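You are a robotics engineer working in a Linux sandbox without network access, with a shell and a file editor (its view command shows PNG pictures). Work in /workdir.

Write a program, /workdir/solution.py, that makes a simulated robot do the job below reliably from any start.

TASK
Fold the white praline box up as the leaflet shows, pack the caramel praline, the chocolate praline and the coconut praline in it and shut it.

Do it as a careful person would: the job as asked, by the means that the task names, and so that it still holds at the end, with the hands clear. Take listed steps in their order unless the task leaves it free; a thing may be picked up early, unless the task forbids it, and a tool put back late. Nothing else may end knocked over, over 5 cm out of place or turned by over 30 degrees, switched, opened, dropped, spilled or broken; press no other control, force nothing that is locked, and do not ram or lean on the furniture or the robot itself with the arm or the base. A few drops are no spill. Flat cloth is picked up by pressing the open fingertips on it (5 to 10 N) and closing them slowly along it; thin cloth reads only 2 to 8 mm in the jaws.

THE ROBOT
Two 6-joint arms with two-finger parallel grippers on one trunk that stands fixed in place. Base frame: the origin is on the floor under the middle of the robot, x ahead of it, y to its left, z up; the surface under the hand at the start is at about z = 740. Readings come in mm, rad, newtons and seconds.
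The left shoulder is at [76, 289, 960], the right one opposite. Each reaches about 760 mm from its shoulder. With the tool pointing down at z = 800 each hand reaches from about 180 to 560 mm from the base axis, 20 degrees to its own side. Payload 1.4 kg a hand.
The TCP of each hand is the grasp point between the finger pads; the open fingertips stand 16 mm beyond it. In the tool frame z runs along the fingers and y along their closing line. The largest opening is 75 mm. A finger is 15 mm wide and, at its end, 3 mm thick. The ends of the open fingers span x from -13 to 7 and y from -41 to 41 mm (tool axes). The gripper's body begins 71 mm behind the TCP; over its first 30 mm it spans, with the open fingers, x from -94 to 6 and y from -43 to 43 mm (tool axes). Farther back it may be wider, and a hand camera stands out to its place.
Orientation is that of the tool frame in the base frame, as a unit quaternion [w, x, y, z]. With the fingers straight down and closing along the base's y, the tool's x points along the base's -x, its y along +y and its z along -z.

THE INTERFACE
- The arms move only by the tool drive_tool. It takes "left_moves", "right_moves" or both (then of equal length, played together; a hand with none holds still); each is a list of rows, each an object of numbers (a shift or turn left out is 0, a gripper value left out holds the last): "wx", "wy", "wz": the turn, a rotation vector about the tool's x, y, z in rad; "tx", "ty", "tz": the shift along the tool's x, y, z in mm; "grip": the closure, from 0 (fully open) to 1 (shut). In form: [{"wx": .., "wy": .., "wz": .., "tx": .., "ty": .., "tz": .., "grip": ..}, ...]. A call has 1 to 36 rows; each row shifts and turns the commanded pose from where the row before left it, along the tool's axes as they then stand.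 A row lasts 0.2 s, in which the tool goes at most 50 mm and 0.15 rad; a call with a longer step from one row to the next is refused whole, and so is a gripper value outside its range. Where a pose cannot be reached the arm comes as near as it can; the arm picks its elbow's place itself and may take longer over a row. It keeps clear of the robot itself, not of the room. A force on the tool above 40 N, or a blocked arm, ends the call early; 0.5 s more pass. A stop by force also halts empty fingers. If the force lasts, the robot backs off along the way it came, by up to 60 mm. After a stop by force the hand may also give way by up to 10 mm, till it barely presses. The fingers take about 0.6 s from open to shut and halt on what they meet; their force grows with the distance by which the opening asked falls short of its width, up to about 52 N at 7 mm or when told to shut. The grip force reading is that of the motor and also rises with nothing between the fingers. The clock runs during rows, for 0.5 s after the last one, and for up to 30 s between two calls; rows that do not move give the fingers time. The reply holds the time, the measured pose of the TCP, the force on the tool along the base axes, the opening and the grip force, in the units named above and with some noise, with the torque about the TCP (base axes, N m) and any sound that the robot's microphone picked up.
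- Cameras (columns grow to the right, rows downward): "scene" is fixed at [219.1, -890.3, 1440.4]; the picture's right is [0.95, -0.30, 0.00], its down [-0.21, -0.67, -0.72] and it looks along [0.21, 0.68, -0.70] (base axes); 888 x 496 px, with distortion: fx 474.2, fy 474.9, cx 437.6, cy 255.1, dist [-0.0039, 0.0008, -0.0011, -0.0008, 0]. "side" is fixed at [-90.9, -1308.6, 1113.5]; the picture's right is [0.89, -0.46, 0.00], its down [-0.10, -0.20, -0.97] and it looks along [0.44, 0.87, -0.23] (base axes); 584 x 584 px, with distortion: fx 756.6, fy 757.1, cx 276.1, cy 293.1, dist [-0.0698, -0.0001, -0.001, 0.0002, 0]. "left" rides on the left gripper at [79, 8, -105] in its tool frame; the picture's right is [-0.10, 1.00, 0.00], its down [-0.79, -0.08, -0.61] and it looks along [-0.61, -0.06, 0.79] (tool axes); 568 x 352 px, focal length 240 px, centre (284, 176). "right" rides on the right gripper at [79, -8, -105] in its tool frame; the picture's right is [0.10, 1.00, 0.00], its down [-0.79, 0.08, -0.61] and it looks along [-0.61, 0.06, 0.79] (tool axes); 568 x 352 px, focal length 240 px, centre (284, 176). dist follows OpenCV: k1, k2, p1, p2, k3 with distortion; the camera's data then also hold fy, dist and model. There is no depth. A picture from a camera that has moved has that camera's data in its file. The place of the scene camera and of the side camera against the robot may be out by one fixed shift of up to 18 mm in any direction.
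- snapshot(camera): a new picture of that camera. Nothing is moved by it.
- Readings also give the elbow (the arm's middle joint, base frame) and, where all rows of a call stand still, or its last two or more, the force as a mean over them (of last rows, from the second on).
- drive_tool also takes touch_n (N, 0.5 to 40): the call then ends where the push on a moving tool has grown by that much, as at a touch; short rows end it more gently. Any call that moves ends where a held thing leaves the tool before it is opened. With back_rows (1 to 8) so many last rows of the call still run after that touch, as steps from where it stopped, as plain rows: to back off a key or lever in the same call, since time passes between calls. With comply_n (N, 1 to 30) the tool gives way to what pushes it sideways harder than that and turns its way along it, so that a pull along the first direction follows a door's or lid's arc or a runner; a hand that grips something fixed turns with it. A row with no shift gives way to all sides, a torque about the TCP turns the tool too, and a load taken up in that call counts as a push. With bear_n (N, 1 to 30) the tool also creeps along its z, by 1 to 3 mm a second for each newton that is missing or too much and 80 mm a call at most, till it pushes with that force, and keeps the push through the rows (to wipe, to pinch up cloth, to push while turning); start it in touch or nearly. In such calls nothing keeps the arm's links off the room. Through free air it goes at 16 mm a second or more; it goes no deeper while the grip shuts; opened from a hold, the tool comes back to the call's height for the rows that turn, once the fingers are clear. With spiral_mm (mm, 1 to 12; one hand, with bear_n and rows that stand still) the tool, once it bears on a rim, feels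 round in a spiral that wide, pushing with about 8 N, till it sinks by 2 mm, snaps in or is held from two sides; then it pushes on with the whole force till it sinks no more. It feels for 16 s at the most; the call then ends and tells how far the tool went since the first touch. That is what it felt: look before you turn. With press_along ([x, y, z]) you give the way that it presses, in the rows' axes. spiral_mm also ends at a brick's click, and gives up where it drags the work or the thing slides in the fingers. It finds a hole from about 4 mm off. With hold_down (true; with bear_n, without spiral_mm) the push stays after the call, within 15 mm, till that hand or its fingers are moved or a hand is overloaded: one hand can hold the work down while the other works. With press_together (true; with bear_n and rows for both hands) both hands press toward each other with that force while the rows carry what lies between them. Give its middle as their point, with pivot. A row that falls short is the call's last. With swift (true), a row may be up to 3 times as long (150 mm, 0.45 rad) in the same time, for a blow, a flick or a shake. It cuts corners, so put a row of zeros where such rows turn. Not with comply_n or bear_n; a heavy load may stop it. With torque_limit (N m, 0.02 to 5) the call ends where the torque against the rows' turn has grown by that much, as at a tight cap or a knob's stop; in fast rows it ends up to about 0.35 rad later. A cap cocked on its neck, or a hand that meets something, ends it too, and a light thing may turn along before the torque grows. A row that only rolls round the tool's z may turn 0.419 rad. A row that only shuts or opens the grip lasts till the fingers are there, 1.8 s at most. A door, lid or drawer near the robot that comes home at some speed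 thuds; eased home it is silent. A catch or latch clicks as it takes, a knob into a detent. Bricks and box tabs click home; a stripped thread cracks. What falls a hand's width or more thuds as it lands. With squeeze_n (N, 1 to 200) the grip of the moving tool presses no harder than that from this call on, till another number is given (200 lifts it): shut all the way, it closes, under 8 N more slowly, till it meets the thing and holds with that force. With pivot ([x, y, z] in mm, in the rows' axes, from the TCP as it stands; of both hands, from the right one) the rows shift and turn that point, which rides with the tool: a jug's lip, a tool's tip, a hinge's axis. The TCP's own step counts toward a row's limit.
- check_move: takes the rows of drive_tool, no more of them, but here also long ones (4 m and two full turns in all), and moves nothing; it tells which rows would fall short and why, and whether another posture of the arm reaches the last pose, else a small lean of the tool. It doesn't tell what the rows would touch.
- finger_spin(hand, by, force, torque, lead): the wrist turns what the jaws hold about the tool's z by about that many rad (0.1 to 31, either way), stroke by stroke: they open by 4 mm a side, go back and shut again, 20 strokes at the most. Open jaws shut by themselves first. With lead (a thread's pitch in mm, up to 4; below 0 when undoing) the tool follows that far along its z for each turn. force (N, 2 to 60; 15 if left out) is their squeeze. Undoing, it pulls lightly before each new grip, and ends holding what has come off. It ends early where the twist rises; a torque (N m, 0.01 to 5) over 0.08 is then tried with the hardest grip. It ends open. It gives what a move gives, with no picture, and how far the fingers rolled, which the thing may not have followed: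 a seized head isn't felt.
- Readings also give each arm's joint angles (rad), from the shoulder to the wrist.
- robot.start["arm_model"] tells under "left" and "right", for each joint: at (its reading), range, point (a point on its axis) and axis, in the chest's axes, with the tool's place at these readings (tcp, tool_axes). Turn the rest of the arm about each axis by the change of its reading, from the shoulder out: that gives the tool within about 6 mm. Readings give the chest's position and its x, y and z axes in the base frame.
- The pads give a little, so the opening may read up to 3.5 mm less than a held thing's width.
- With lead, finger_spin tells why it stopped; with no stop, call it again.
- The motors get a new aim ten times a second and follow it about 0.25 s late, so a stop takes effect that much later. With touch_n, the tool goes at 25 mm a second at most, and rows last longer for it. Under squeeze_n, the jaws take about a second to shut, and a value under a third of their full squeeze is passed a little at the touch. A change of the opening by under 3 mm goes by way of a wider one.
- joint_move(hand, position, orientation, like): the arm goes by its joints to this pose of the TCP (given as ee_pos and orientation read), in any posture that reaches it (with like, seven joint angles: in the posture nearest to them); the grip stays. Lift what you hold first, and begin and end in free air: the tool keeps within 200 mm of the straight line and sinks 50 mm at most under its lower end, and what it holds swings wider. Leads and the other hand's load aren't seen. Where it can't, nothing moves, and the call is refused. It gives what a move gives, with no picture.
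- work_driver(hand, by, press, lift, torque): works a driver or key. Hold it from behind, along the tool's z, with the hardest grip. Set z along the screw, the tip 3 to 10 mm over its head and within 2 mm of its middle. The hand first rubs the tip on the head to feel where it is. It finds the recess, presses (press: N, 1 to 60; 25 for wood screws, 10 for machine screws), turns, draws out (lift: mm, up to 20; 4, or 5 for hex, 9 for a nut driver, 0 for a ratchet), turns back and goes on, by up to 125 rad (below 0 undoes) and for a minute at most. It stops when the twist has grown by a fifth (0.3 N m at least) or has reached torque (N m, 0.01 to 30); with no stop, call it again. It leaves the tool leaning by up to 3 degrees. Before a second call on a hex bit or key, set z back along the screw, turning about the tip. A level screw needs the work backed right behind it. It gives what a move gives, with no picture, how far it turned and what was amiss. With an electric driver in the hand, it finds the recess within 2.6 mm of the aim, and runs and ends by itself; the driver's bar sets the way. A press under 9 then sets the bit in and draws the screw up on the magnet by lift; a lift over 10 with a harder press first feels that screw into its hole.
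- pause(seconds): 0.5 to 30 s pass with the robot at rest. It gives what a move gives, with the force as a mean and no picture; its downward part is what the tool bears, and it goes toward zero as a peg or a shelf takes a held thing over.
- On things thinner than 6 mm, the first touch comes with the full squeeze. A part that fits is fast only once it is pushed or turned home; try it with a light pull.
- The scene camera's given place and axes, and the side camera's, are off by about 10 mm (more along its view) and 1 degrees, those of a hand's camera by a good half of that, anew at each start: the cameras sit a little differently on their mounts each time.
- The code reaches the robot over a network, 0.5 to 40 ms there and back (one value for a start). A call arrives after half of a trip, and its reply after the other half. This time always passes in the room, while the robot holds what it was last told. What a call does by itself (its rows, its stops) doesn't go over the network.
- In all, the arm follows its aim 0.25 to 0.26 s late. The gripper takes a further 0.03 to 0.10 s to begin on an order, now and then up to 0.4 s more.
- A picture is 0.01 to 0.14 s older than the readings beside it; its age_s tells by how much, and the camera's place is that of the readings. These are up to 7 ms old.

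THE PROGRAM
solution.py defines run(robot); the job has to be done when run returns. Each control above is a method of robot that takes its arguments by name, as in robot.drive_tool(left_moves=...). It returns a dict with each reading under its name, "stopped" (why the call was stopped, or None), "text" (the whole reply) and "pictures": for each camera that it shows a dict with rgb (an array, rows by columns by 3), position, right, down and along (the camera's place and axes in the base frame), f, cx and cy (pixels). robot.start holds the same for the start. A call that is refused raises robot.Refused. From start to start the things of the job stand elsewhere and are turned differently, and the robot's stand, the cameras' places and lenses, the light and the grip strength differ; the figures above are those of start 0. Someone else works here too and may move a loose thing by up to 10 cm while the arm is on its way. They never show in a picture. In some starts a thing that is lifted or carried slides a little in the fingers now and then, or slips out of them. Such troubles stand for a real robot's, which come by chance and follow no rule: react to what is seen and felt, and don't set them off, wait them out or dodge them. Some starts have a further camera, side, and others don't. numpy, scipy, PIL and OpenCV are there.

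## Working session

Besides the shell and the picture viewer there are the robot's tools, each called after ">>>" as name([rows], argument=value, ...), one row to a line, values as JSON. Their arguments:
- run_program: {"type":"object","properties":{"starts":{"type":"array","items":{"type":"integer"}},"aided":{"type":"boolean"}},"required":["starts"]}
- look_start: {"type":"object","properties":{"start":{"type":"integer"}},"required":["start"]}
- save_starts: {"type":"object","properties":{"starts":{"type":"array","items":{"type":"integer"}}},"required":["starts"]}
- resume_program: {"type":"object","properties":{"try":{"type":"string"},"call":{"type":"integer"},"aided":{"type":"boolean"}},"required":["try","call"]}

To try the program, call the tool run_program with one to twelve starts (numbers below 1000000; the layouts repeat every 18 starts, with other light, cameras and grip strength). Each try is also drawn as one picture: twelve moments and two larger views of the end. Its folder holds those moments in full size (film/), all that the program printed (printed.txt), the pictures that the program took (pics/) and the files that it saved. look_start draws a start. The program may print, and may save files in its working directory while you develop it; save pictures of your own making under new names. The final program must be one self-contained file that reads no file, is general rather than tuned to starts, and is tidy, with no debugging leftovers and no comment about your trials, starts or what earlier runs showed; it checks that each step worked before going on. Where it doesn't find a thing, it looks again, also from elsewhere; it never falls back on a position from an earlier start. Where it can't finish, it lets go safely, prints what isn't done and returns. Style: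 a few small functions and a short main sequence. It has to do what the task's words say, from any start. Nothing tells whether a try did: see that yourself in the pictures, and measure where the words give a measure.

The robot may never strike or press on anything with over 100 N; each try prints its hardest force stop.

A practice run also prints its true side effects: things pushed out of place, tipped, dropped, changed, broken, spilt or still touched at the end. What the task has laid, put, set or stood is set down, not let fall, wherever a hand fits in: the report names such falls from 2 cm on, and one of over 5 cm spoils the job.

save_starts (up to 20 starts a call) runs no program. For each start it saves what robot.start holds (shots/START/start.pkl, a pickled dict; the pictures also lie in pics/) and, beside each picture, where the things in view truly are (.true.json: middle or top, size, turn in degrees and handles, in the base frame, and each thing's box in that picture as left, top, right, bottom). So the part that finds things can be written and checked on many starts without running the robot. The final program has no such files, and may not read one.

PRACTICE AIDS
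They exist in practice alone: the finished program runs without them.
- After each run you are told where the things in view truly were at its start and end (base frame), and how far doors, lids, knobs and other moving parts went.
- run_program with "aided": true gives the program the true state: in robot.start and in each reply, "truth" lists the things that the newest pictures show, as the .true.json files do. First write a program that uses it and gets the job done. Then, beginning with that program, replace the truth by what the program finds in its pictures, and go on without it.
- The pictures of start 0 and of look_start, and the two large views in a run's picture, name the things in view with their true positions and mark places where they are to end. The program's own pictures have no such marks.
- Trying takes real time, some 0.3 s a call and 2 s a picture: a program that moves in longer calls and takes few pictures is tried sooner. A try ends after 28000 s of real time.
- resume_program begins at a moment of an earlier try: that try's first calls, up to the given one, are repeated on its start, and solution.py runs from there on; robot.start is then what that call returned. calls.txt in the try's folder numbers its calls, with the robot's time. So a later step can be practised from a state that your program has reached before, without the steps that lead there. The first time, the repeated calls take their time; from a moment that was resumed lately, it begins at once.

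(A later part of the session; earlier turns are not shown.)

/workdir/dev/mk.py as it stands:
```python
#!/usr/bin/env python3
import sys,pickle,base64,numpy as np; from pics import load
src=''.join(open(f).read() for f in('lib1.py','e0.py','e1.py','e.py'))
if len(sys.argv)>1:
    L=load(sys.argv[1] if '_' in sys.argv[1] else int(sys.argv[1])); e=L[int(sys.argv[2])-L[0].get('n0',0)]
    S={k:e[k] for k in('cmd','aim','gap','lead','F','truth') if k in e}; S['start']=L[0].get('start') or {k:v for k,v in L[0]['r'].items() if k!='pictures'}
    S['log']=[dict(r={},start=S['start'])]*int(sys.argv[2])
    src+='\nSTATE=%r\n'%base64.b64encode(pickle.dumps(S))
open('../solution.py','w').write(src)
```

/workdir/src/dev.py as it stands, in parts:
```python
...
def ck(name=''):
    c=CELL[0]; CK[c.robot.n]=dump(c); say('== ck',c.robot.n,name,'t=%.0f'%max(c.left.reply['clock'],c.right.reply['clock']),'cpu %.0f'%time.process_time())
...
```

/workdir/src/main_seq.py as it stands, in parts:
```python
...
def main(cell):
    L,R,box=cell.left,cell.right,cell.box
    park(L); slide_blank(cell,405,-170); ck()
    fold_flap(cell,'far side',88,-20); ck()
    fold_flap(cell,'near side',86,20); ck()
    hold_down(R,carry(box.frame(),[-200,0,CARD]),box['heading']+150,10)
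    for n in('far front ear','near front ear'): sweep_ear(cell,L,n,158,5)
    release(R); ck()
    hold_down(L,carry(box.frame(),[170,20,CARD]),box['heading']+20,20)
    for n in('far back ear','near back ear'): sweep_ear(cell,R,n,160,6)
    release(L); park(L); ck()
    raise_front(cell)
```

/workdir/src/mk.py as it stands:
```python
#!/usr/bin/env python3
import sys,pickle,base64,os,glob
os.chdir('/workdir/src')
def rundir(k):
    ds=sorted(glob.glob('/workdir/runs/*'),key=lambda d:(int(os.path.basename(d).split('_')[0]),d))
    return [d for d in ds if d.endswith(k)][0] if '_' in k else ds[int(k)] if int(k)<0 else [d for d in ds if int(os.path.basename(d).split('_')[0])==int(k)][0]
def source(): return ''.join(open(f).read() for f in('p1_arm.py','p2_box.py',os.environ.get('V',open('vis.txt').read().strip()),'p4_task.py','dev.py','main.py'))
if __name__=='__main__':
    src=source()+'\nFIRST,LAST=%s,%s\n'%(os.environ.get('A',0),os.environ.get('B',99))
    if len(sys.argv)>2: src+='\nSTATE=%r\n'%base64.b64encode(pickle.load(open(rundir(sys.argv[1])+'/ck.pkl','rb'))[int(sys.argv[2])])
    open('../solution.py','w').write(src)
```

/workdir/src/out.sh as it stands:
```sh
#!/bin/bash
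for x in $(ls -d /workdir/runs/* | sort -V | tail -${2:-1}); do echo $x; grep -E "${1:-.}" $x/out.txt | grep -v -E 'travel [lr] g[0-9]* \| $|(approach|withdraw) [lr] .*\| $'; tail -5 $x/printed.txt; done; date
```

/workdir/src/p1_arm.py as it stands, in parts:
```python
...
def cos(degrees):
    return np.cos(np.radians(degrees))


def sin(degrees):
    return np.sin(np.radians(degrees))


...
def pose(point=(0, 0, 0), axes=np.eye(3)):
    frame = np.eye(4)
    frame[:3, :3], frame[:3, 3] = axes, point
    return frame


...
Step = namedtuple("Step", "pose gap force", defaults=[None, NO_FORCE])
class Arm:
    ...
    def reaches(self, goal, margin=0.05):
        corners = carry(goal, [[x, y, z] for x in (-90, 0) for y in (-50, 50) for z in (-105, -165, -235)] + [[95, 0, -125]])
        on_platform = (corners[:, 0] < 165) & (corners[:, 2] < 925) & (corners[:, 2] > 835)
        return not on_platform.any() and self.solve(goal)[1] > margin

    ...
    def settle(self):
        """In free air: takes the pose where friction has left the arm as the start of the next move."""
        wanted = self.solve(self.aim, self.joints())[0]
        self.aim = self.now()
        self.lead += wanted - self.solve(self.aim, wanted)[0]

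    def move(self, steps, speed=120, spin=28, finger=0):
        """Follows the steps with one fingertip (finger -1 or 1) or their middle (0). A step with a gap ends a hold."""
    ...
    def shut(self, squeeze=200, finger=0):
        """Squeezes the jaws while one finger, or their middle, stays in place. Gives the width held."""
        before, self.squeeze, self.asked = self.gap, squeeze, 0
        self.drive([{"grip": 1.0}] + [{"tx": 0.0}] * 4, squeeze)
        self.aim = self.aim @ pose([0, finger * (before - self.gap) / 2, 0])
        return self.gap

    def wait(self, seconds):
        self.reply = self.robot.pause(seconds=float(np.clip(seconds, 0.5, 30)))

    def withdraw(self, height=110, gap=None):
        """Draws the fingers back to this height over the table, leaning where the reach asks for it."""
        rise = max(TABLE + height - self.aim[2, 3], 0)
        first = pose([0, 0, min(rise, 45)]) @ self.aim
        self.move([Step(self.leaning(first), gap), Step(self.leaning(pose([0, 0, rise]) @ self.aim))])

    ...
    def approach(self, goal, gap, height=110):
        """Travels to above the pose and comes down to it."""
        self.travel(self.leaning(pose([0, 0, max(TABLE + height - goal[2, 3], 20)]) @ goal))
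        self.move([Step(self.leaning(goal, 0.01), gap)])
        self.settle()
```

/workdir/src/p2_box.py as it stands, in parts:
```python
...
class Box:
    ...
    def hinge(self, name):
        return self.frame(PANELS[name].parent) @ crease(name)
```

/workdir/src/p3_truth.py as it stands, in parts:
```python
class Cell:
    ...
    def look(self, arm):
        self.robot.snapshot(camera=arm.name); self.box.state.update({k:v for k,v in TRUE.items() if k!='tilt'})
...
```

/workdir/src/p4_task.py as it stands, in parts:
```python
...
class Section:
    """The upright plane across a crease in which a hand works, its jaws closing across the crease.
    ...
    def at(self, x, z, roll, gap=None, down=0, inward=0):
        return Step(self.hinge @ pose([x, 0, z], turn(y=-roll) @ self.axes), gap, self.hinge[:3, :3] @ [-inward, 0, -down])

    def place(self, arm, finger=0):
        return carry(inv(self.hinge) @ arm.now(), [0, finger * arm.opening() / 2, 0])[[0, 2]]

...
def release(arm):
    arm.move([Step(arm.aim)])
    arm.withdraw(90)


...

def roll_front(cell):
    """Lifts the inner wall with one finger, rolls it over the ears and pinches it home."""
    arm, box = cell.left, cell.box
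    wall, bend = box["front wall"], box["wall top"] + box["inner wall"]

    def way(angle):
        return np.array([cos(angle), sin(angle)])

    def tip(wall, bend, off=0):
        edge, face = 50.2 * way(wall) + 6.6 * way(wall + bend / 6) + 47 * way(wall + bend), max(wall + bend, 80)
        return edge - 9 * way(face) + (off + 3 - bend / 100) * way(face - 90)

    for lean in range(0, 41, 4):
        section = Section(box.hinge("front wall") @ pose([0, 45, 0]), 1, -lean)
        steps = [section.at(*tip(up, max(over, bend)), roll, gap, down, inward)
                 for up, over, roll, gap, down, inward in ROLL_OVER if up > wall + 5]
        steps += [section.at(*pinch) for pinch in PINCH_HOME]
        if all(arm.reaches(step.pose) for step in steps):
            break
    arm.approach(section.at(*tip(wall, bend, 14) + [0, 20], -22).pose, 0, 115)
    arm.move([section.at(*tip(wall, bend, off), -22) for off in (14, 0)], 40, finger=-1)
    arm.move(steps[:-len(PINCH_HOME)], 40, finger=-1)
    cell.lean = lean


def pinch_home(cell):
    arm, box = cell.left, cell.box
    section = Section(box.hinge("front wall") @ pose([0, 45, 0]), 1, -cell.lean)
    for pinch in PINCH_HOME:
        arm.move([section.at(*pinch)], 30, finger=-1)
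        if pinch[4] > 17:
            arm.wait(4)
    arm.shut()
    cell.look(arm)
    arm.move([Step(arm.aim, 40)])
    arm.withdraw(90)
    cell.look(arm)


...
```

```bash
cd /workdir/src && python3 - <<'EOF'
s=open('p4_task.py').read()
a=s.index("def roll_front(cell):")
s=s[:a]+'''def on_inner_wall(wall, top, inner, radius, off=0):
    """Where a fingertip touches the inner wall's outer face, in the front wall's section."""
    face = wall + top + inner
    return sum(length * np.array([cos(angle), sin(angle)]) for length, angle in (
        (50.2, wall), (6.6, wall + top), (radius, face), (off + np.interp(face, (90, 200), (4, 1.5)), face - 90)))


def front_section(cell):
    for lean in range(0, 41, 4):
        section = Section(cell.box.hinge("front wall") @ pose([0, 45, 0]), 1, -lean)
        if all(cell.left.reaches(section.at(*place).pose) for place in ((-30, 95, -22), (-10, 60, 0))):
            break
    return section


def raise_front(cell):
    """Lifts the inner wall's edge with the fingertips, and the front wall with it."""
    arm, box, section = cell.left, cell.box, front_section(cell)
    edge = on_inner_wall(box["front wall"], box["wall top"], box["inner wall"], 47, -4)
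    arm.approach(section.at(*edge + [15, 10], -22).pose, 0, 115)
    arm.move([section.at(*edge + [off, -9], -22) for off in (15, 1)], 40)
    arm.move([section.at(*on_inner_wall(wall, 8, inner, 38), -22, None, down, inward) for wall, inner, down, inward in (
        (8, 34, -0.5, 1), (25, 40, -0.5, 1.5), (45, 40, 0, 2), (65, 40, 0, 2), (90, 40, 1, 3))], 40)
    arm.wait(3)
    arm.move([section.at(*on_inner_wall(wall, 0, 25, 38), -22) for wall in (70, 40)], 80)
    cell.look(arm)


def roll_over(cell):
    """Rolls the inner wall over the ears and pinches it home. Pushing close to its crease folds the wall top too."""
    arm, box, section = cell.left, cell.box, front_section(cell)
    angles = box["front wall"], box["wall top"], box["inner wall"]
    arm.move([section.at(*on_inner_wall(*angles, 11, 15), -22, 26)], finger=-1)
    arm.settle()
    for place, *rest in ROLL_OVER:
        arm.move([section.at(*on_inner_wall(*place), *rest)], 25, finger=-1)
    arm.shut()
    cell.look(arm)
    arm.move([Step(arm.aim)])
    arm.move([Step(arm.aim, 40)])
    arm.withdraw(90)
    cell.look(arm)


# (the three creases' angles and the fingertip's radius), the hand's roll, gap, force down and inward
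ROLL_OVER = [((70, 0, 30, 11), -22, None, 0, 2), ((90, 5, 35, 11), -22, None, 2, 4), ((90, 35, 42, 11), -22, None, 9, 6),
             ((90, 65, 45, 11), -22, 22, 12, 4), ((90, 92, 50, 11), -20, 18, 14, 4), ((90, 90, 72, 20), -8, 14, 12, 3),
             ((90, 90, 90, 30), 0, 10, 8, 3)]
'''
open('p4_task.py','w').write(s)
s=open('main.py').read()
s=s.replace("roll_front(cell)","raise_front(cell)").replace("pinch_home(cell)","roll_over(cell)")
open('main.py','w').write(s)
EOF
A=6 B=7 ./mk.py 35 150 && python3 fake.py
```

```text
== ck 162 stage 6 done t=23 cpu 1
== ck 179 stage 7 done t=43 cpu 1
== ck 179 end t=43 cpu 1
clearance {0: (63, 159, array([  0., -25.,   0.]), array([-94., -55., -90.])), 1: (59, 170, array([ -14.,  -55., -120.]), array([-94., -55., -90.]))}
```

>>> resume_program(try="035_start13", call=150, aided=true)

```text
start 13: the program ran to its end; ended at 398 s after 29 calls; force stops 0; side effects: none; picture: runs/042_start13/film.png
truly, at the start (base frame, mm): white praline box middle [404.0, -51.0, 741.0], turned 179.0 degrees; caramel praline middle [478.0, 294.0, 758.0], turned -86.0 degrees; white praline box inside top [404.0, -53.0, 743.0], turned 179.0 degrees; chocolate praline middle [398.0, 289.0, 758.0], turned -46.0 degrees; coconut praline middle [318.0, 283.0, 758.0], turned -6.0 degrees; white praline box right side middle [283.0, -50.0, 741.0], turned to 0.0 degrees (shut 90.0, open 0.0); praline board middle [398.0, 289.0, 745.0], turned 94.0 degrees; white praline box right front ear middle [284.0, 78.0, 741.0], turned to -0.0 degrees (shut 90.0, open 0.0); white praline box right back ear middle [281.0, -176.0, 741.0], turned to 0.0 degrees (shut 90.0, open 0.0); white praline box inner wall middle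 [406.0, 132.0, 741.0], turned to 0.0 degrees (shut 90.0, open 0.0); white praline box front wall middle [405.0, 76.0, 741.0], turned to -0.0 degrees (shut 90.0, open 0.0); white praline box wall top middle [406.0, 104.0, 741.0], turned to -0.0 degrees (shut 90.0, open 0.0); white praline box back wall middle [403.0, -178.0, 741.0], turned to -0.0 degrees (shut 90.0, open 0.0); white praline box left side middle [526.0, -52.0, 741.0], turned to 0.0 degrees (shut 90.0, open 0.0); white praline box right lid wing middle [290.0, -301.0, 741.0], turned to 0.0 degrees (shut 90.0, open 0.0); white praline box left front ear middle [527.0, 75.0, 741.0], turned to -0.0 degrees (shut 90.0, open 0.0)
truly, at the end (base frame, mm): white praline box middle [404.0, -197.0, 741.0], turned 179.0 degrees; white praline box inside top [404.0, -199.0, 743.0], turned 179.0 degrees; chocolate praline middle [398.0, 289.0, 758.0], turned -46.0 degrees; coconut praline middle [318.0, 283.0, 758.0], turned -6.0 degrees; white praline box inner wall middle [406.0, -86.0, 799.0], turned to 64.0 degrees (shut 90.0, open 0.0); white praline box right front ear middle [333.0, -96.0, 772.0], turned to 87.8 degrees (shut 90.0, open 0.0); white praline box wall top middle [406.0, -64.0, 784.0], turned to 36.1 degrees (shut 90.0, open 0.0); white praline box right back ear middle [327.0, -295.0, 772.0], turned to 87.4 degrees (shut 90.0, open 0.0); white praline box front wall middle [406.0, -80.0, 761.0], turned to 52.0 degrees (shut 90.0, open 0.0); white praline box right side middle [302.0, -195.0, 766.0], turned to 78.0 degrees (shut 90.0, open 0.0); white praline box left front ear middle [473.0, -99.0, 767.0], turned to 87.6 degrees (shut 90.0, open 0.0); white praline box back wall middle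 [401.0, -324.0, 742.0], turned to 0.0 degrees (shut 90.0, open 0.0); white praline box left back ear middle [470.0, -298.0, 767.0], turned to 87.3 degrees (shut 90.0, open 0.0); white praline box left side middle [500.0, -199.0, 767.0], turned to 89.4 degrees (shut 90.0, open 0.0); white praline box right lid wing middle [287.0, -446.0, 742.0], turned to 0.1 degrees (shut 90.0, open 0.0); white praline box lid middle [399.0, -445.0, 742.0], turned to -0.1 degrees (shut 90.0, open 0.0)
truly, parts that move: white praline box right side turns from 90 (shut) to 0 (open) degrees: 0 at the start, 0 to 92 on the way, 78 at the end; white praline box right front ear turns from 90 (shut) to 0 (open) degrees: -0 at the start, -0 to 90.1 on the way, 87.8 at the end; white praline box right back ear turns from 90 (shut) to 0 (open) degrees: 0 at the start, 0 to 87.5 on the way, 87.4 at the end; white praline box inner wall turns from 90 (shut) to 0 (open) degrees: 0 at the start, 0 to 115.6 on the way, 64 at the end; white praline box front wall turns from 90 (shut) to 0 (open) degrees: -0 at the start, -0.1 to 90.5 on the way, 52 at the end; white praline box wall top turns from 90 (shut) to 0 (open) degrees: -0 at the start, -0.4 to 67.2 on the way, 36.1 at the end; white praline box back wall turns from 90 (shut) to 0 (open) degrees: -0 at the start, -0 to 0.1 on the way, 0 at the end; white praline box left side turns from 90 (shut) to 0 (open) degrees: 0 at the start, 0 to 89.8 on the way, 89.4 at the end
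```

```bash
cd /workdir/src && ./out.sh
```

```text
/workdir/runs/042_start13
[(np.float64(0.51), 1, -30, np.True_)]
153 hold_side r e 2,0,1 F 2,3,3 g3 | 404,-198 NS90
154 hold_side/shut r e 2,0,1 F 1,2,1 g2/58 | 
155 hold_side r e 0,1,0 F 3,6,14 g2/57 | NS92
158 raise_fro l e 2,1,-1 F 3,5,1 g0 | 
159 raise_fro l e -5,0,2 F 9,7,1 g0 | NF90 FF90 FW90 WT9 IW38
160 pause 3.0 | IW37
161 raise_fro l e 1,1,-2 F -5,-5,-1 g0 | FF88 FW49 WT1 IW22
== ck 162 stage 6 done t=378 cpu 0
163 roll_over l e -1,0,2 F 0,0,3 g26 | 
164 roll_over l e -3,-1,1 F 3,-1,-1 g26 | FS89 FW72 WT2 IW23
165 roll_over l e -2,-1,0 F 9,6,1 g26 | FF90 FW90 WT6 IW28
166 roll_over l e -1,0,0 F 10,4,9 g26 | WT23 IW45
167 roll_over l e -1,0,-2 F 5,2,12 g22 | WT65 IW43
168 roll_over l e -2,0,4 F 9,3,16 g19 | WT66 IW44
169 roll_over l e -1,0,11 F 7,1,16 g15 | WT67 IW68
170 roll_over l e -4,0,21 F 10,4,15 g12 | IW93
171 roll_over/shut l e -3,-1,21 F 9,3,15 g8/58 | WT64 IW116
173 roll_over l e -2,-2,23 F 0,-2,8 g8/58 | NB87
174 roll_over l e -3,-2,10 F 4,2,3 g40 | FF89 FW87 WT54 IW88
175 roll_over/withdraw l e 0,0,-2 F 8,7,-1 g40 | FF88 FW53 WT36 IW65
176 snaps  | FW52
177  r e 0,5,-5 F 0,-2,-2 g40 | NS78 NF88 IW64
178 release r e 0,5,-5 F 0,-1,-3 g40 | 
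== ck 179 stage 7 done t=398 cpu 1
== ck 179 end t=398 cpu 1
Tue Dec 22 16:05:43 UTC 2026
```

```bash
cd /workdir/src && python3 - <<'EOF'
s=open('main.py').read()
s=s.replace("lambda:(roll_over(cell),","lambda:(R.move([Section(box.hinge('near side')@pose([0,50,0]),1,-30).at(0.5,25,-1,down=14)]),roll_over(cell),")
open('main.py','w').write(s)
EOF
A=7 B=7 ./mk.py 42 162 && python3 fake.py
```

```text
== ck 180 stage 7 done t=18 cpu 1
== ck 180 end t=18 cpu 1
clearance {0: (61, 180, array([-14., -55., -90.]), array([-94., -55., -90.]))}
```

>>> resume_program(try="042_start13", call=162, aided=true)

```text
start 13: the program ran to its end; ended at 399 s after 18 calls; force stops 0; side effects: none; picture: runs/043_start13/film.png
truly, at the start (base frame, mm): white praline box middle [404.0, -51.0, 741.0], turned 179.0 degrees; caramel praline middle [478.0, 294.0, 758.0], turned -86.0 degrees; white praline box inside top [404.0, -53.0, 743.0], turned 179.0 degrees; chocolate praline middle [398.0, 289.0, 758.0], turned -46.0 degrees; coconut praline middle [318.0, 283.0, 758.0], turned -6.0 degrees; white praline box right side middle [283.0, -50.0, 741.0], turned to 0.0 degrees (shut 90.0, open 0.0); praline board middle [398.0, 289.0, 745.0], turned 94.0 degrees; white praline box right front ear middle [284.0, 78.0, 741.0], turned to -0.0 degrees (shut 90.0, open 0.0); white praline box right back ear middle [281.0, -176.0, 741.0], turned to 0.0 degrees (shut 90.0, open 0.0); white praline box inner wall middle [406.0, 132.0, 741.0], turned to 0.0 degrees (shut 90.0, open 0.0); white praline box front wall middle [405.0, 76.0, 741.0], turned to -0.0 degrees (shut 90.0, open 0.0); white praline box wall top middle [406.0, 104.0, 741.0], turned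 to -0.0 degrees (shut 90.0, open 0.0); white praline box back wall middle [403.0, -178.0, 741.0], turned to -0.0 degrees (shut 90.0, open 0.0); white praline box left side middle [526.0, -52.0, 741.0], turned to 0.0 degrees (shut 90.0, open 0.0); white praline box right lid wing middle [290.0, -301.0, 741.0], turned to 0.0 degrees (shut 90.0, open 0.0); white praline box left front ear middle [527.0, 75.0, 741.0], turned to -0.0 degrees (shut 90.0, open 0.0)
truly, at the end (base frame, mm): white praline box middle [402.0, -197.0, 741.0], turned 179.0 degrees; white praline box inside top [402.0, -199.0, 743.0], turned 179.0 degrees; chocolate praline middle [398.0, 289.0, 758.0], turned -46.0 degrees; coconut praline middle [318.0, 283.0, 758.0], turned -6.0 degrees; white praline box inner wall middle [404.0, -85.0, 803.0], turned to 34.6 degrees (shut 90.0, open 0.0); white praline box right front ear middle [330.0, -96.0, 772.0], turned to 87.8 degrees (shut 90.0, open 0.0); white praline box wall top middle [404.0, -65.0, 784.0], turned to 54.2 degrees (shut 90.0, open 0.0); white praline box right back ear middle [325.0, -295.0, 772.0], turned to 87.4 degrees (shut 90.0, open 0.0); white praline box front wall middle [404.0, -80.0, 761.0], turned to 51.8 degrees (shut 90.0, open 0.0); white praline box right side middle [300.0, -195.0, 766.0], turned to 77.1 degrees (shut 90.0, open 0.0); white praline box left front ear middle [471.0, -99.0, 767.0], turned to 87.6 degrees (shut 90.0, open 0.0); white praline box back wall middle [399.0, -324.0, 742.0], turned to 0.0 degrees (shut 90.0, open 0.0); white praline box left back ear middle [469.0, -298.0, 767.0], turned to 87.3 degrees (shut 90.0, open 0.0); white praline box left side middle [498.0, -199.0, 767.0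], turned to 89.7 degrees (shut 90.0, open 0.0); white praline box right lid wing middle [285.0, -447.0, 742.0], turned to 0.1 degrees (shut 90.0, open 0.0); white praline box lid middle [397.0, -445.0, 742.0], turned to -0.0 degrees (shut 90.0, open 0.0)
truly, parts that move: white praline box right side turns from 90 (shut) to 0 (open) degrees: 0 at the start, 0 to 92 on the way, 77.1 at the end; white praline box right front ear turns from 90 (shut) to 0 (open) degrees: -0 at the start, -0 to 91.1 on the way, 87.8 at the end; white praline box right back ear turns from 90 (shut) to 0 (open) degrees: 0 at the start, 0 to 87.5 on the way, 87.4 at the end; white praline box inner wall turns from 90 (shut) to 0 (open) degrees: 0 at the start, 0 to 63.9 on the way, 34.6 at the end; white praline box front wall turns from 90 (shut) to 0 (open) degrees: -0 at the start, -0.1 to 90.6 on the way, 51.8 at the end; white praline box wall top turns from 90 (shut) to 0 (open) degrees: -0 at the start, -0.4 to 95 on the way, 54.2 at the end; white praline box back wall turns from 90 (shut) to 0 (open) degrees: -0 at the start, -0 to 0.2 on the way, 0 at the end; white praline box left side turns from 90 (shut) to 0 (open) degrees: 0 at the start, 0 to 89.8 on the way, 89.7 at the end
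```

```bash
cd /workdir/src && ./out.sh
```

```text
/workdir/runs/043_start13
163  r e 1,0,0 F 1,-3,12 g2/58 | NS89 NF88
164 roll_over l e 1,1,1 F -1,0,2 g26 | 
165 roll_over l e -3,0,1 F 8,7,0 g26 | FS89 FW72
166 roll_over l e -2,0,0 F 9,5,2 g26 | NF90 FF90 FW90 WT5 IW27
167 roll_over l e 0,1,0 F 5,-2,10 g26 | NF91 FF91 FW91 WT22 IW45
168 roll_over l e -4,0,-6 F 3,1,11 g23 | NF90 FW90 WT74 IW41
169 roll_over l e -2,0,-3 F 6,2,13 g18 | FF90 WT89 IW47
170 roll_over l e -1,0,3 F 11,6,14 g15 | FS90 WT94 IW62
171 roll_over l e -6,-1,14 F 9,4,11 g14 | 403,-198 NS90 WT95 IW64
172 roll_over/shut l e -5,-1,13 F 3,-3,14 g14/58 | NB87
174 roll_over l e -4,-2,14 F 7,4,4 g14/58 | 
175 roll_over l e -7,-1,14 F 5,2,4 g40 | NS89 NF89 FF89 FW86 WT82 IW47
176 roll_over/withdraw l e 3,-1,-5 F 11,10,-1 g40 | NF88 FF88 FW52 WT54 IW35
178  r e 0,4,-2 F -1,0,-5 g40 | 402,-198 NS77
179 release r e 0,4,-2 F 0,-2,-2 g40 | 
== ck 180 stage 7 done t=399 cpu 1
== ck 180 end t=399 cpu 1
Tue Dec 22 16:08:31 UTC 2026
```

```bash
cd /workdir/src && python3 - <<'EOF'
s=open('p4_task.py').read()
a=s.index("    for place, *rest in ROLL_OVER:")
s=s[:a]+'''    for stroke, least_gap in (CREASE_TOP, 19), (PINCH_HOME, 0):
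        for *place, roll, down, inward in stroke:
            x, z = on_inner_wall(*place)
            arm.move([section.at(x, z, roll, max((1.5 - x) / cos(roll), least_gap), down, inward)], 25, finger=-1)
        arm.wait(2)
    cell.look(arm)
    arm.shut(25)
    cell.look(arm)
    arm.move([Step(arm.aim, 13)])
    arm.move([Step(arm.aim, 40)])
    arm.withdraw(90)
    cell.look(arm)


# the three creases' angles, the fingertip's radius, the hand's roll, its force down and inward
CREASE_TOP = [(70, 0, 30, 11, -22, 0, 2), (90, 5, 35, 11, -22, 2, 4), (90, 35, 42, 11, -22, 9, 6),
              (90, 65, 45, 11, -22, 12, 4), (90, 92, 48, 11, -20, 14, 4)]
PINCH_HOME = [(90, 55, 33, 14, -25, 0, 3), (90, 55, 33, 40, -30, 0, 3), (90, 70, 50, 40, -28, 3, 1),
              (90, 80, 65, 40, -15, 2, 1), (90, 80, 82, 41, -5, 1, 1), (90, 90, 90, 41, 0, 1, 1)]
'''
open('p4_task.py','w').write(s)
EOF
A=7 B=7 ./mk.py 42 162 && python3 fake.py
```

```text
== ck 187 stage 7 done t=28 cpu 1
== ck 187 end t=28 cpu 1
clearance {0: (61, 187, array([-14., -55., -90.]), array([-94., -55., -90.]))}
```

>>> resume_program(try="042_start13", call=162, aided=true)

```text
start 13: the program ran to its end; ended at 409 s after 25 calls; force stops 0; side effects: none; picture: runs/044_start13/film.png
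truly, at the start (base frame, mm): white praline box middle [404.0, -51.0, 741.0], turned 179.0 degrees; caramel praline middle [478.0, 294.0, 758.0], turned -86.0 degrees; white praline box inside top [404.0, -53.0, 743.0], turned 179.0 degrees; chocolate praline middle [398.0, 289.0, 758.0], turned -46.0 degrees; coconut praline middle [318.0, 283.0, 758.0], turned -6.0 degrees; white praline box right side middle [283.0, -50.0, 741.0], turned to 0.0 degrees (shut 90.0, open 0.0); praline board middle [398.0, 289.0, 745.0], turned 94.0 degrees; white praline box right front ear middle [284.0, 78.0, 741.0], turned to -0.0 degrees (shut 90.0, open 0.0); white praline box right back ear middle [281.0, -176.0, 741.0], turned to 0.0 degrees (shut 90.0, open 0.0); white praline box inner wall middle [406.0, 132.0, 741.0], turned to 0.0 degrees (shut 90.0, open 0.0); white praline box front wall middle [405.0, 76.0, 741.0], turned to -0.0 degrees (shut 90.0, open 0.0); white praline box wall top middle [406.0, 104.0, 741.0], turned to -0.0 degrees (shut 90.0, open 0.0); white praline box back wall middle [403.0, -178.0, 741.0], turned to -0.0 degrees (shut 90.0, open 0.0); white praline box left side middle [526.0, -52.0, 741.0], turned to 0.0 degrees (shut 90.0, open 0.0); white praline box right lid wing middle [290.0, -301.0, 741.0], turned to 0.0 degrees (shut 90.0, open 0.0); white praline box left front ear middle [527.0, 75.0, 741.0], turned to -0.0 degrees (shut 90.0, open 0.0)
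truly, at the end (base frame, mm): white praline box middle [412.0, -200.0, 742.0], turned 178.0 degrees; white praline box inside top [411.0, -201.0, 743.0], turned 178.0 degrees; chocolate praline middle [398.0, 289.0, 758.0], turned -46.0 degrees; coconut praline middle [318.0, 283.0, 758.0], turned -6.0 degrees; white praline box inner wall middle [415.0, -89.0, 801.0], turned to 39.9 degrees (shut 90.0, open 0.0); white praline box right front ear middle [342.0, -98.0, 772.0], turned to 87.8 degrees (shut 90.0, open 0.0); white praline box wall top middle [416.0, -68.0, 784.0], turned to 53.6 degrees (shut 90.0, open 0.0); white praline box right back ear middle [334.0, -297.0, 772.0], turned to 87.4 degrees (shut 90.0, open 0.0); white praline box front wall middle [415.0, -82.0, 761.0], turned to 51.8 degrees (shut 90.0, open 0.0); white praline box right side middle [310.0, -196.0, 766.0], turned to 78.0 degrees (shut 90.0, open 0.0); white praline box left front ear middle [482.0, -102.0, 767.0], turned to 87.6 degrees (shut 90.0, open 0.0); white praline box back wall middle [408.0, -326.0, 742.0], turned to -0.0 degrees (shut 90.0, open 0.0); white praline box left back ear middle [477.0, -301.0, 767.0], turned to 87.3 degrees (shut 90.0, open 0.0); white praline box left side middle [508.0, -203.0, 767.0], turned to 89.6 degrees (shut 90.0, open 0.0); white praline box right lid wing middle [292.0, -448.0, 742.0], turned to 0.2 degrees (shut 90.0, open 0.0); white praline box lid middle [404.0, -448.0, 741.0], turned to 0.0 degrees (shut 90.0, open 0.0)
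truly, parts that move: white praline box right side turns from 90 (shut) to 0 (open) degrees: 0 at the start, 0 to 92 on the way, 78 at the end; white praline box right front ear turns from 90 (shut) to 0 (open) degrees: -0 at the start, -0 to 91 on the way, 87.8 at the end; white praline box right back ear turns from 90 (shut) to 0 (open) degrees: 0 at the start, 0 to 87.5 on the way, 87.4 at the end; white praline box inner wall turns from 90 (shut) to 0 (open) degrees: 0 at the start, 0 to 73 on the way, 39.9 at the end; white praline box front wall turns from 90 (shut) to 0 (open) degrees: -0 at the start, -0 to 90.6 on the way, 51.8 at the end; white praline box wall top turns from 90 (shut) to 0 (open) degrees: -0 at the start, -0 to 94.9 on the way, 53.6 at the end; white praline box back wall turns from 90 (shut) to 0 (open) degrees: -0 at the start, -0 to 0.4 on the way, -0 at the end; white praline box left side turns from 90 (shut) to 0 (open) degrees: 0 at the start, 0 to 89.8 on the way, 89.6 at the end
```

```bash
cd /workdir/src && ./out.sh
```

```text
/workdir/runs/044_start13
163  r e 1,0,0 F 1,-4,13 g2/58 | NS89 NF88
164 roll_over l e 1,1,1 F -2,-1,2 g26 | 
165 roll_over l e -4,-1,2 F 6,6,0 g19 | FS89 FW72 WT2 IW23
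166 roll_over l e -2,0,0 F 8,4,2 g19 | NF90 FF90 FW90 WT6 IW28
167 roll_over l e 0,0,0 F 12,6,9 g19 | NF91 FF91 FW91 WT23 IW44
168 roll_over l e -1,-1,-4 F 2,-1,12 g19 | FW90 WT72 IW41
169 roll_over l e -3,1,-2 F 7,3,15 g19 | WT89
170 pause 2.0 | 403,-198 NF90 WT91
171 roll_over l e -3,0,-6 F 1,0,-1 g23 | 404,-198 FF90 WT75 IW31
172 roll_over l e -2,1,3 F 2,1,4 g54 | NB87 WT56 IW25
173 roll_over l e -1,-1,1 F 4,3,4 g49 | FW89 WT83 IW34
174 roll_over l e -1,-2,2 F 11,8,4 g33 | FW88 WT93 IW50
175 roll_over l e -2,-2,4 F 0,0,0 g23 | t1 NS90 FS90 FW89 WT95 IW64 stopped in row 3 (left hand): the held thing left the tool; the commanded pose is now the measured one
176 roll_over l e -9,-3,7 F 15,11,3 g20 | 404,-200 h88 t0 WT94 IW67
177 pause 2.0 | NS89 WT91 IW71
179 roll_over/shut l e -9,-3,7 F 9,5,2 g19/24 | WT90 IW73
181 roll_over l e -9,-3,7 F 0,-2,3 g19 | 
182 roll_over l e -9,-3,7 F -2,-3,2 g40 | h89 NF89 FW88 WT86 IW64
183 roll_over/withdraw l e -1,2,-3 F 8,7,0 g40 | NF88 FF88 FW52 WT54 IW40
185  r e 9,-13,12 F 0,1,-2 g40 | 407,-200 h88 NS78
186 release r e 9,-13,12 F 0,0,-3 g40 | 408,-200
187 release/withdraw r e 6,-16,16 F 2,0,-4 g40 | 412,-201
== ck 187 stage 7 done t=409 cpu 1
== ck 187 end t=409 cpu 1
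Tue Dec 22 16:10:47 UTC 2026
```

```bash
cd /workdir/src && python3 - <<'EOF'
s=open('p4_task.py').read()
a=s.index("    for stroke, least_gap in")
s=s[:a]+'''    follow(arm, section, CREASE_TOP, 19)
    arm.wait(2)
    follow(arm, section, PINCH_HOME[:3], 0)


def follow(arm, section, stroke, least_gap):
    for *place, roll, down, inward in stroke:
        x, z = on_inner_wall(*place)
        gap = (1.5 - x) / cos(roll) if roll < 0 else (1.5 - x) * cos(roll) + (50 - z) * sin(roll)
        arm.move([section.at(x, z, roll, max(gap, least_gap), down, inward)], 25, finger=-1)


def pinch_home(cell):
    arm, box, section = cell.left, cell.box, front_section(cell)
    follow(arm, section, PINCH_HOME[3:], 0)
    arm.shut(30)
    cell.look(arm)
    arm.shut(8)
    arm.shut(3)
    arm.move([Step(arm.aim, 13)])
    arm.move([Step(arm.aim, 40)])
    arm.withdraw(90)
    cell.look(arm)


# the three creases' angles, the fingertip's radius, the hand's roll, its force down and inward
CREASE_TOP = [(70, 0, 30, 11, -22, 0, 2), (90, 5, 35, 11, -22, 2, 4), (90, 35, 42, 11, -22, 9, 6),
              (90, 65, 45, 11, -22, 12, 4), (90, 92, 48, 11, -20, 14, 4)]
PINCH_HOME = [(90, 55, 33, 14, -25, 0, 3), (90, 55, 33, 41, -30, 0, 3), (90, 80, 36, 41, -25, 3, 1),
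              (90, 85, 53, 41, -8, 2, 1), (90, 85, 65, 41, 8, 1, 0), (90, 76, 90, 41, 5, 0, -2), (90, 64, 116, 41, 0, 0, -2)]
'''
open('p4_task.py','w').write(s)
s=open('main.py').read()
s=s.replace("roll_over(cell),R.move([Step(R.aim,40)]),release(R))]","roll_over(cell)),lambda:pinch_home(cell)]")
open('main.py','w').write(s)
EOF
A=7 B=8 ./mk.py 42 162 && python3 fake.py
```

```text
== ck 173 stage 7 done t=15 cpu 1
EXC Failed: the left hand cannot reach [ 361. -106.  760.] ['run:634', 'main:668', '<lambda>:667', 'pinch_home:569', 'follow:564', 'move:192']
== ck 174 end t=16 cpu 1
clearance {0: (83, 172, array([  6., -40., -45.]), array([-94., -55., -90.])), 1: (67, 174, array([  6., -55., -90.]), array([-94., -55., -90.]))}
```

>>> resume_program(try="042_start13", call=162, aided=true)

```text
start 13: the program ran to its end; ended at 396 s after 12 calls; force stops 0; side effects: treat box front is still touched; treat box inner is still touched; treat box right side is still touched; picture: runs/045_start13/film.png
truly, at the start (base frame, mm): white praline box middle [404.0, -51.0, 741.0], turned 179.0 degrees; caramel praline middle [478.0, 294.0, 758.0], turned -86.0 degrees; white praline box inside top [404.0, -53.0, 743.0], turned 179.0 degrees; chocolate praline middle [398.0, 289.0, 758.0], turned -46.0 degrees; coconut praline middle [318.0, 283.0, 758.0], turned -6.0 degrees; white praline box right side middle [283.0, -50.0, 741.0], turned to 0.0 degrees (shut 90.0, open 0.0); praline board middle [398.0, 289.0, 745.0], turned 94.0 degrees; white praline box right front ear middle [284.0, 78.0, 741.0], turned to -0.0 degrees (shut 90.0, open 0.0); white praline box right back ear middle [281.0, -176.0, 741.0], turned to 0.0 degrees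 (shut 90.0, open 0.0); white praline box inner wall middle [406.0, 132.0, 741.0], turned to 0.0 degrees (shut 90.0, open 0.0); white praline box front wall middle [405.0, 76.0, 741.0], turned to -0.0 degrees (shut 90.0, open 0.0); white praline box wall top middle [406.0, 104.0, 741.0], turned to -0.0 degrees (shut 90.0, open 0.0); white praline box back wall middle [403.0, -178.0, 741.0], turned to -0.0 degrees (shut 90.0, open 0.0); white praline box left side middle [526.0, -52.0, 741.0], turned to 0.0 degrees (shut 90.0, open 0.0); white praline box right lid wing middle [290.0, -301.0, 741.0], turned to 0.0 degrees (shut 90.0, open 0.0); white praline box left front ear middle [527.0, 75.0, 741.0], turned to -0.0 degrees (shut 90.0, open 0.0)
truly, at the end (base frame, mm): white praline box middle [404.0, -197.0, 742.0], turned 179.0 degrees; caramel praline middle [478.0, 294.0, 758.0], turned -86.0 degrees; white praline box inside top [404.0, -199.0, 743.0], turned 179.0 degrees; chocolate praline middle [398.0, 289.0, 758.0], turned -46.0 degrees; coconut praline middle [318.0, 283.0, 758.0], turned -6.0 degrees; white praline box right front ear middle [338.0, -97.0, 767.0], turned to 89.5 degrees (shut 90.0, open 0.0); white praline box inner wall middle [405.0, -117.0, 774.0], turned to 48.6 degrees (shut 90.0, open 0.0); white praline box front wall middle [406.0, -94.0, 767.0], turned to 87.7 degrees (shut 90.0, open 0.0); white praline box wall top middle [405.0, -97.0, 792.0], turned to 89.1 degrees (shut 90.0, open 0.0); white praline box right back ear middle [333.0, -295.0, 767.0], turned to 87.4 degrees (shut 90.0, open 0.0); white praline box right side middle [307.0, -195.0, 767.0], turned to 89.0 degrees (shut 90.0, open 0.0); white praline box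 left front ear middle [473.0, -100.0, 767.0], turned to 89.5 degrees (shut 90.0, open 0.0); white praline box back wall middle [401.0, -324.0, 742.0], turned to 0.1 degrees (shut 90.0, open 0.0); white praline box left side middle [500.0, -199.0, 767.0], turned to 89.4 degrees (shut 90.0, open 0.0); white praline box left back ear middle [470.0, -298.0, 767.0], turned to 87.3 degrees (shut 90.0, open 0.0); white praline box right lid wing middle [287.0, -446.0, 742.0], turned to 0.1 degrees (shut 90.0, open 0.0)
truly, parts that move: white praline box right side turns from 90 (shut) to 0 (open) degrees: 0 at the start, 0 to 92 on the way, 89 at the end; white praline box right front ear turns from 90 (shut) to 0 (open) degrees: -0 at the start, -0 to 90.7 on the way, 89.5 at the end; white praline box right back ear turns from 90 (shut) to 0 (open) degrees: 0 at the start, 0 to 87.5 on the way, 87.4 at the end; white praline box inner wall turns from 90 (shut) to 0 (open) degrees: 0 at the start, 0 to 48.6 on the way, 48.6 at the end; white praline box front wall turns from 90 (shut) to 0 (open) degrees: -0 at the start, -0 to 90.6 on the way, 87.7 at the end; white praline box wall top turns from 90 (shut) to 0 (open) degrees: -0 at the start, -0 to 90.9 on the way, 89.1 at the end; white praline box back wall turns from 90 (shut) to 0 (open) degrees: -0 at the start, -0 to 0.2 on the way, 0.1 at the end; white praline box left side turns from 90 (shut) to 0 (open) degrees: 0 at the start, 0 to 89.5 on the way, 89.4 at the end
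```

```bash
cd /workdir/src && ./out.sh
```

```text
/workdir/runs/045_start13
163  r e 1,0,0 F 1,-4,13 g2/58 | NS89 NF88
164 roll_over l e 0,0,2 F -1,0,2 g26 | 
165 roll_over/follow l e -3,-1,2 F 2,1,-1 g19 | FS89 FW72 WT2 IW23
166 roll_over/follow l e -2,0,0 F 10,7,1 g19 | NF90 FF90 FW90 WT6 IW28
167 roll_over/follow l e -1,0,0 F 9,3,9 g19 | FW91 WT23 IW45
168 roll_over/follow l e -1,-1,-2 F 2,-1,12 g19 | NF91 FF91 FW90 WT65 IW42
169 roll_over/follow l e -2,0,-2 F 6,3,13 g20 | NF90 FF90 WT89
170 pause 2.0 | 403,-198 WT91
171 roll_over/follow l e -2,-1,-6 F 3,2,0 g23 | WT74 IW30
172 roll_over/follow l e -3,1,4 F 3,2,5 g55 | 404,-198 NB87 WT55 IW25
173 roll_over/follow l e 2,-1,-3 F 7,6,4 g50 | FW88 WT86 IW37
== ck 173 stage 7 done t=395 cpu 1
174 pinch_hom/follow l e -1,-1,1 F 11,7,3 g37 | WT89 IW49
EXC <run_path>.Failed: the left hand cannot reach [ 361. -106.  760.] ['run:634', 'main:668', '<lambda>:667', 'pinch_home:569', 'follow:564', 'move:192']
== ck 174 end t=396 cpu 1
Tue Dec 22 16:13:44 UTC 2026
```

```bash
cd /workdir/src && sed -i 's/((-30, 95, -22), (-10, 60, 0))/((-30, 95, -22), (-15, 14, 8))/' p4_task.py && sed -i 's/^    return section$/    say("lean", lean)\n    return section/' p4_task.py && A=8 B=8 ./mk.py 45 173 && python3 fake.py; grep lean /tmp/out.txt
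```

```text
== ck 185 stage 8 done t=12 cpu 1
== ck 185 end t=12 cpu 1
clearance {0: (41, 175, array([ -14.,  -55., -120.]), array([-94., -55., -90.]))}
lean 12
```

```bash
cd /workdir/src && sed -i 's/(90, 85, 65, 41, 8, 1, 0)/(90, 85, 65, 41, 6, 1, 0)/; s/(90, 76, 90, 41, 5, 0, -2)/(90, 76, 90, 41, 4, 0, -2)/' p4_task.py && A=8 B=8 ./mk.py 45 173 && python3 fake.py
```

```text
== ck 185 stage 8 done t=12 cpu 1
== ck 185 end t=12 cpu 1
clearance {0: (44, 175, array([ -14.,  -55., -120.]), array([-94., -55., -90.]))}
```

>>> resume_program(try="045_start13", call=173, aided=true)

```text
start 13: the program ran to its end; ended at 410 s after 12 calls; force stops 0; side effects: treat box right side is still touched; picture: runs/046_start13/film.png
truly, at the start (base frame, mm): white praline box middle [404.0, -51.0, 741.0], turned 179.0 degrees; caramel praline middle [478.0, 294.0, 758.0], turned -86.0 degrees; white praline box inside top [404.0, -53.0, 743.0], turned 179.0 degrees; chocolate praline middle [398.0, 289.0, 758.0], turned -46.0 degrees; coconut praline middle [318.0, 283.0, 758.0], turned -6.0 degrees; white praline box right side middle [283.0, -50.0, 741.0], turned to 0.0 degrees (shut 90.0, open 0.0); praline board middle [398.0, 289.0, 745.0], turned 94.0 degrees; white praline box right front ear middle [284.0, 78.0, 741.0], turned to -0.0 degrees (shut 90.0, open 0.0); white praline box right back ear middle [281.0, -176.0, 741.0], turned to 0.0 degrees (shut 90.0, open 0.0); white praline box inner wall middle [406.0, 132.0, 741.0], turned to 0.0 degrees (shut 90.0, open 0.0); white praline box front wall middle [405.0, 76.0, 741.0], turned to -0.0 degrees (shut 90.0, open 0.0); white praline box wall top middle [406.0, 104.0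, 741.0], turned to -0.0 degrees (shut 90.0, open 0.0); white praline box back wall middle [403.0, -178.0, 741.0], turned to -0.0 degrees (shut 90.0, open 0.0); white praline box left side middle [526.0, -52.0, 741.0], turned to 0.0 degrees (shut 90.0, open 0.0); white praline box right lid wing middle [290.0, -301.0, 741.0], turned to 0.0 degrees (shut 90.0, open 0.0); white praline box left front ear middle [527.0, 75.0, 741.0], turned to -0.0 degrees (shut 90.0, open 0.0)
truly, at the end (base frame, mm): white praline box middle [404.0, -197.0, 742.0], turned 179.0 degrees; caramel praline middle [478.0, 294.0, 758.0], turned -86.0 degrees; white praline box inside top [404.0, -198.0, 743.0], turned 179.0 degrees; chocolate praline middle [398.0, 289.0, 758.0], turned -46.0 degrees; coconut praline middle [318.0, 283.0, 758.0], turned -6.0 degrees; white praline box right back ear middle [333.0, -295.0, 767.0], turned to 87.4 degrees (shut 90.0, open 0.0); white praline box right side middle [307.0, -195.0, 767.0], turned to 88.8 degrees (shut 90.0, open 0.0); white praline box inner wall middle [406.0, -90.0, 793.0], turned to 62.5 degrees (shut 90.0, open 0.0); white praline box right front ear middle [338.0, -96.0, 768.0], turned to 87.8 degrees (shut 90.0, open 0.0); white praline box wall top middle [406.0, -65.0, 785.0], turned to 52.5 degrees (shut 90.0, open 0.0); white praline box front wall middle [406.0, -80.0, 762.0], turned to 52.1 degrees (shut 90.0, open 0.0); white praline box back wall middle [401.0, -323.0, 742.0], turned to 0.1 degrees (shut 90.0, open 0.0); white praline box left front ear middle [473.0, -99.0, 767.0], turned to 87.6 degrees (shut 90.0, open 0.0); white praline box left back ear middle [471.0, -298.0, 767.0], turned to 87.3 degrees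 (shut 90.0, open 0.0); white praline box left side middle [500.0, -199.0, 767.0], turned to 89.6 degrees (shut 90.0, open 0.0); white praline box right lid wing middle [287.0, -446.0, 742.0], turned to 0.2 degrees (shut 90.0, open 0.0)
truly, parts that move: white praline box right side turns from 90 (shut) to 0 (open) degrees: 0 at the start, 0 to 92 on the way, 88.8 at the end; white praline box right front ear turns from 90 (shut) to 0 (open) degrees: -0 at the start, -0 to 90.8 on the way, 87.8 at the end; white praline box right back ear turns from 90 (shut) to 0 (open) degrees: 0 at the start, 0 to 87.5 on the way, 87.4 at the end; white praline box inner wall turns from 90 (shut) to 0 (open) degrees: 0 at the start, 0 to 110.4 on the way, 62.5 at the end; white praline box front wall turns from 90 (shut) to 0 (open) degrees: -0 at the start, -0 to 90.6 on the way, 52.1 at the end; white praline box wall top turns from 90 (shut) to 0 (open) degrees: -0 at the start, -0 to 92.4 on the way, 52.5 at the end; white praline box back wall turns from 90 (shut) to 0 (open) degrees: -0 at the start, -0 to 0.2 on the way, 0.1 at the end; white praline box left side turns from 90 (shut) to 0 (open) degrees: 0 at the start, 0 to 89.7 on the way, 89.6 at the end
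```

```bash
cd /workdir/src && ./out.sh
```

```text
/workdir/runs/046_start13
lean 12
174 pinch_hom/follow l e -1,-1,2 F 7,4,3 g37 | NF89 WT88 IW50
175 pinch_hom/follow l e -3,-1,3 F 7,4,2 g33 | FS90 NF91 FW89 WT92 IW54
176 pinch_hom/follow l e -3,-3,8 F 2,2,1 g25 | NF90 IW64 stopped in row 3 (left hand): the held thing left the tool; the commanded pose is now the measured one
177 pinch_hom/follow l e -2,-4,11 F -7,-5,4 g11 | 404,-199 FW90 WT71 IW103
178 pinch_hom/shut l e -1,-3,9 F -3,-2,3 g10/23 | WT70 IW108
180 pinch_hom/shut l e 0,-3,9 F -3,-2,3 g9/25 | 404,-198 IW110
181 pinch_hom/shut l e 0,-3,9 F -4,-1,2 g9/25 | 
182 pinch_hom l e -2,-3,8 F 2,1,1 g13 | IW104
183 pinch_hom l e -2,-3,8 F 2,2,1 g40 | NF89 FW87 WT68 IW85
184 pinch_hom/withdraw l e 2,1,-3 F 1,1,-3 g40 | NF88 FF88 FW52 WT52 IW62
== ck 185 stage 8 done t=410 cpu 1
== ck 185 end t=410 cpu 1
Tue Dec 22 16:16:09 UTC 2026
```

```bash
cd /workdir/src && python3 - <<'EOF'
s=open('p4_task.py').read()
s=s.replace('''    arm.shut(8)
    arm.shut(3)
    arm.move([Step(arm.aim, 13)])
''','''    ck()
    x, z = section.place(arm, -1)
    for roll in (-4, 0, 4, 7):
        arm.move([section.at(x, z - 2, roll, None, 14)], finger=-1)
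    arm.move([section.at(x, z - 2, 5, None, 28)], finger=-1)
    arm.wait(2)
    cell.look(arm)
    arm.move([section.at(x, z - 2, 5, None, 4)], finger=-1)
''').replace("(-4, 0, 4, 7)","(0, 4, 7)")
open('p4_task.py','w').write(s)
EOF
A=8 B=8 ./mk.py 45 173 && python3 fake.py; ./pics.py -1 1 1100 179
```

```text
== ck 179  t=6 cpu 1
== ck 189 stage 8 done t=16 cpu 1
== ck 189 end t=16 cpu 1
clearance {0: (44, 175, array([ -14.,  -55., -120.]), array([-94., -55., -90.])), 1: (69, 187, array([ -14.,  -55., -120.]), array([-94., -55., -90.]))}
```

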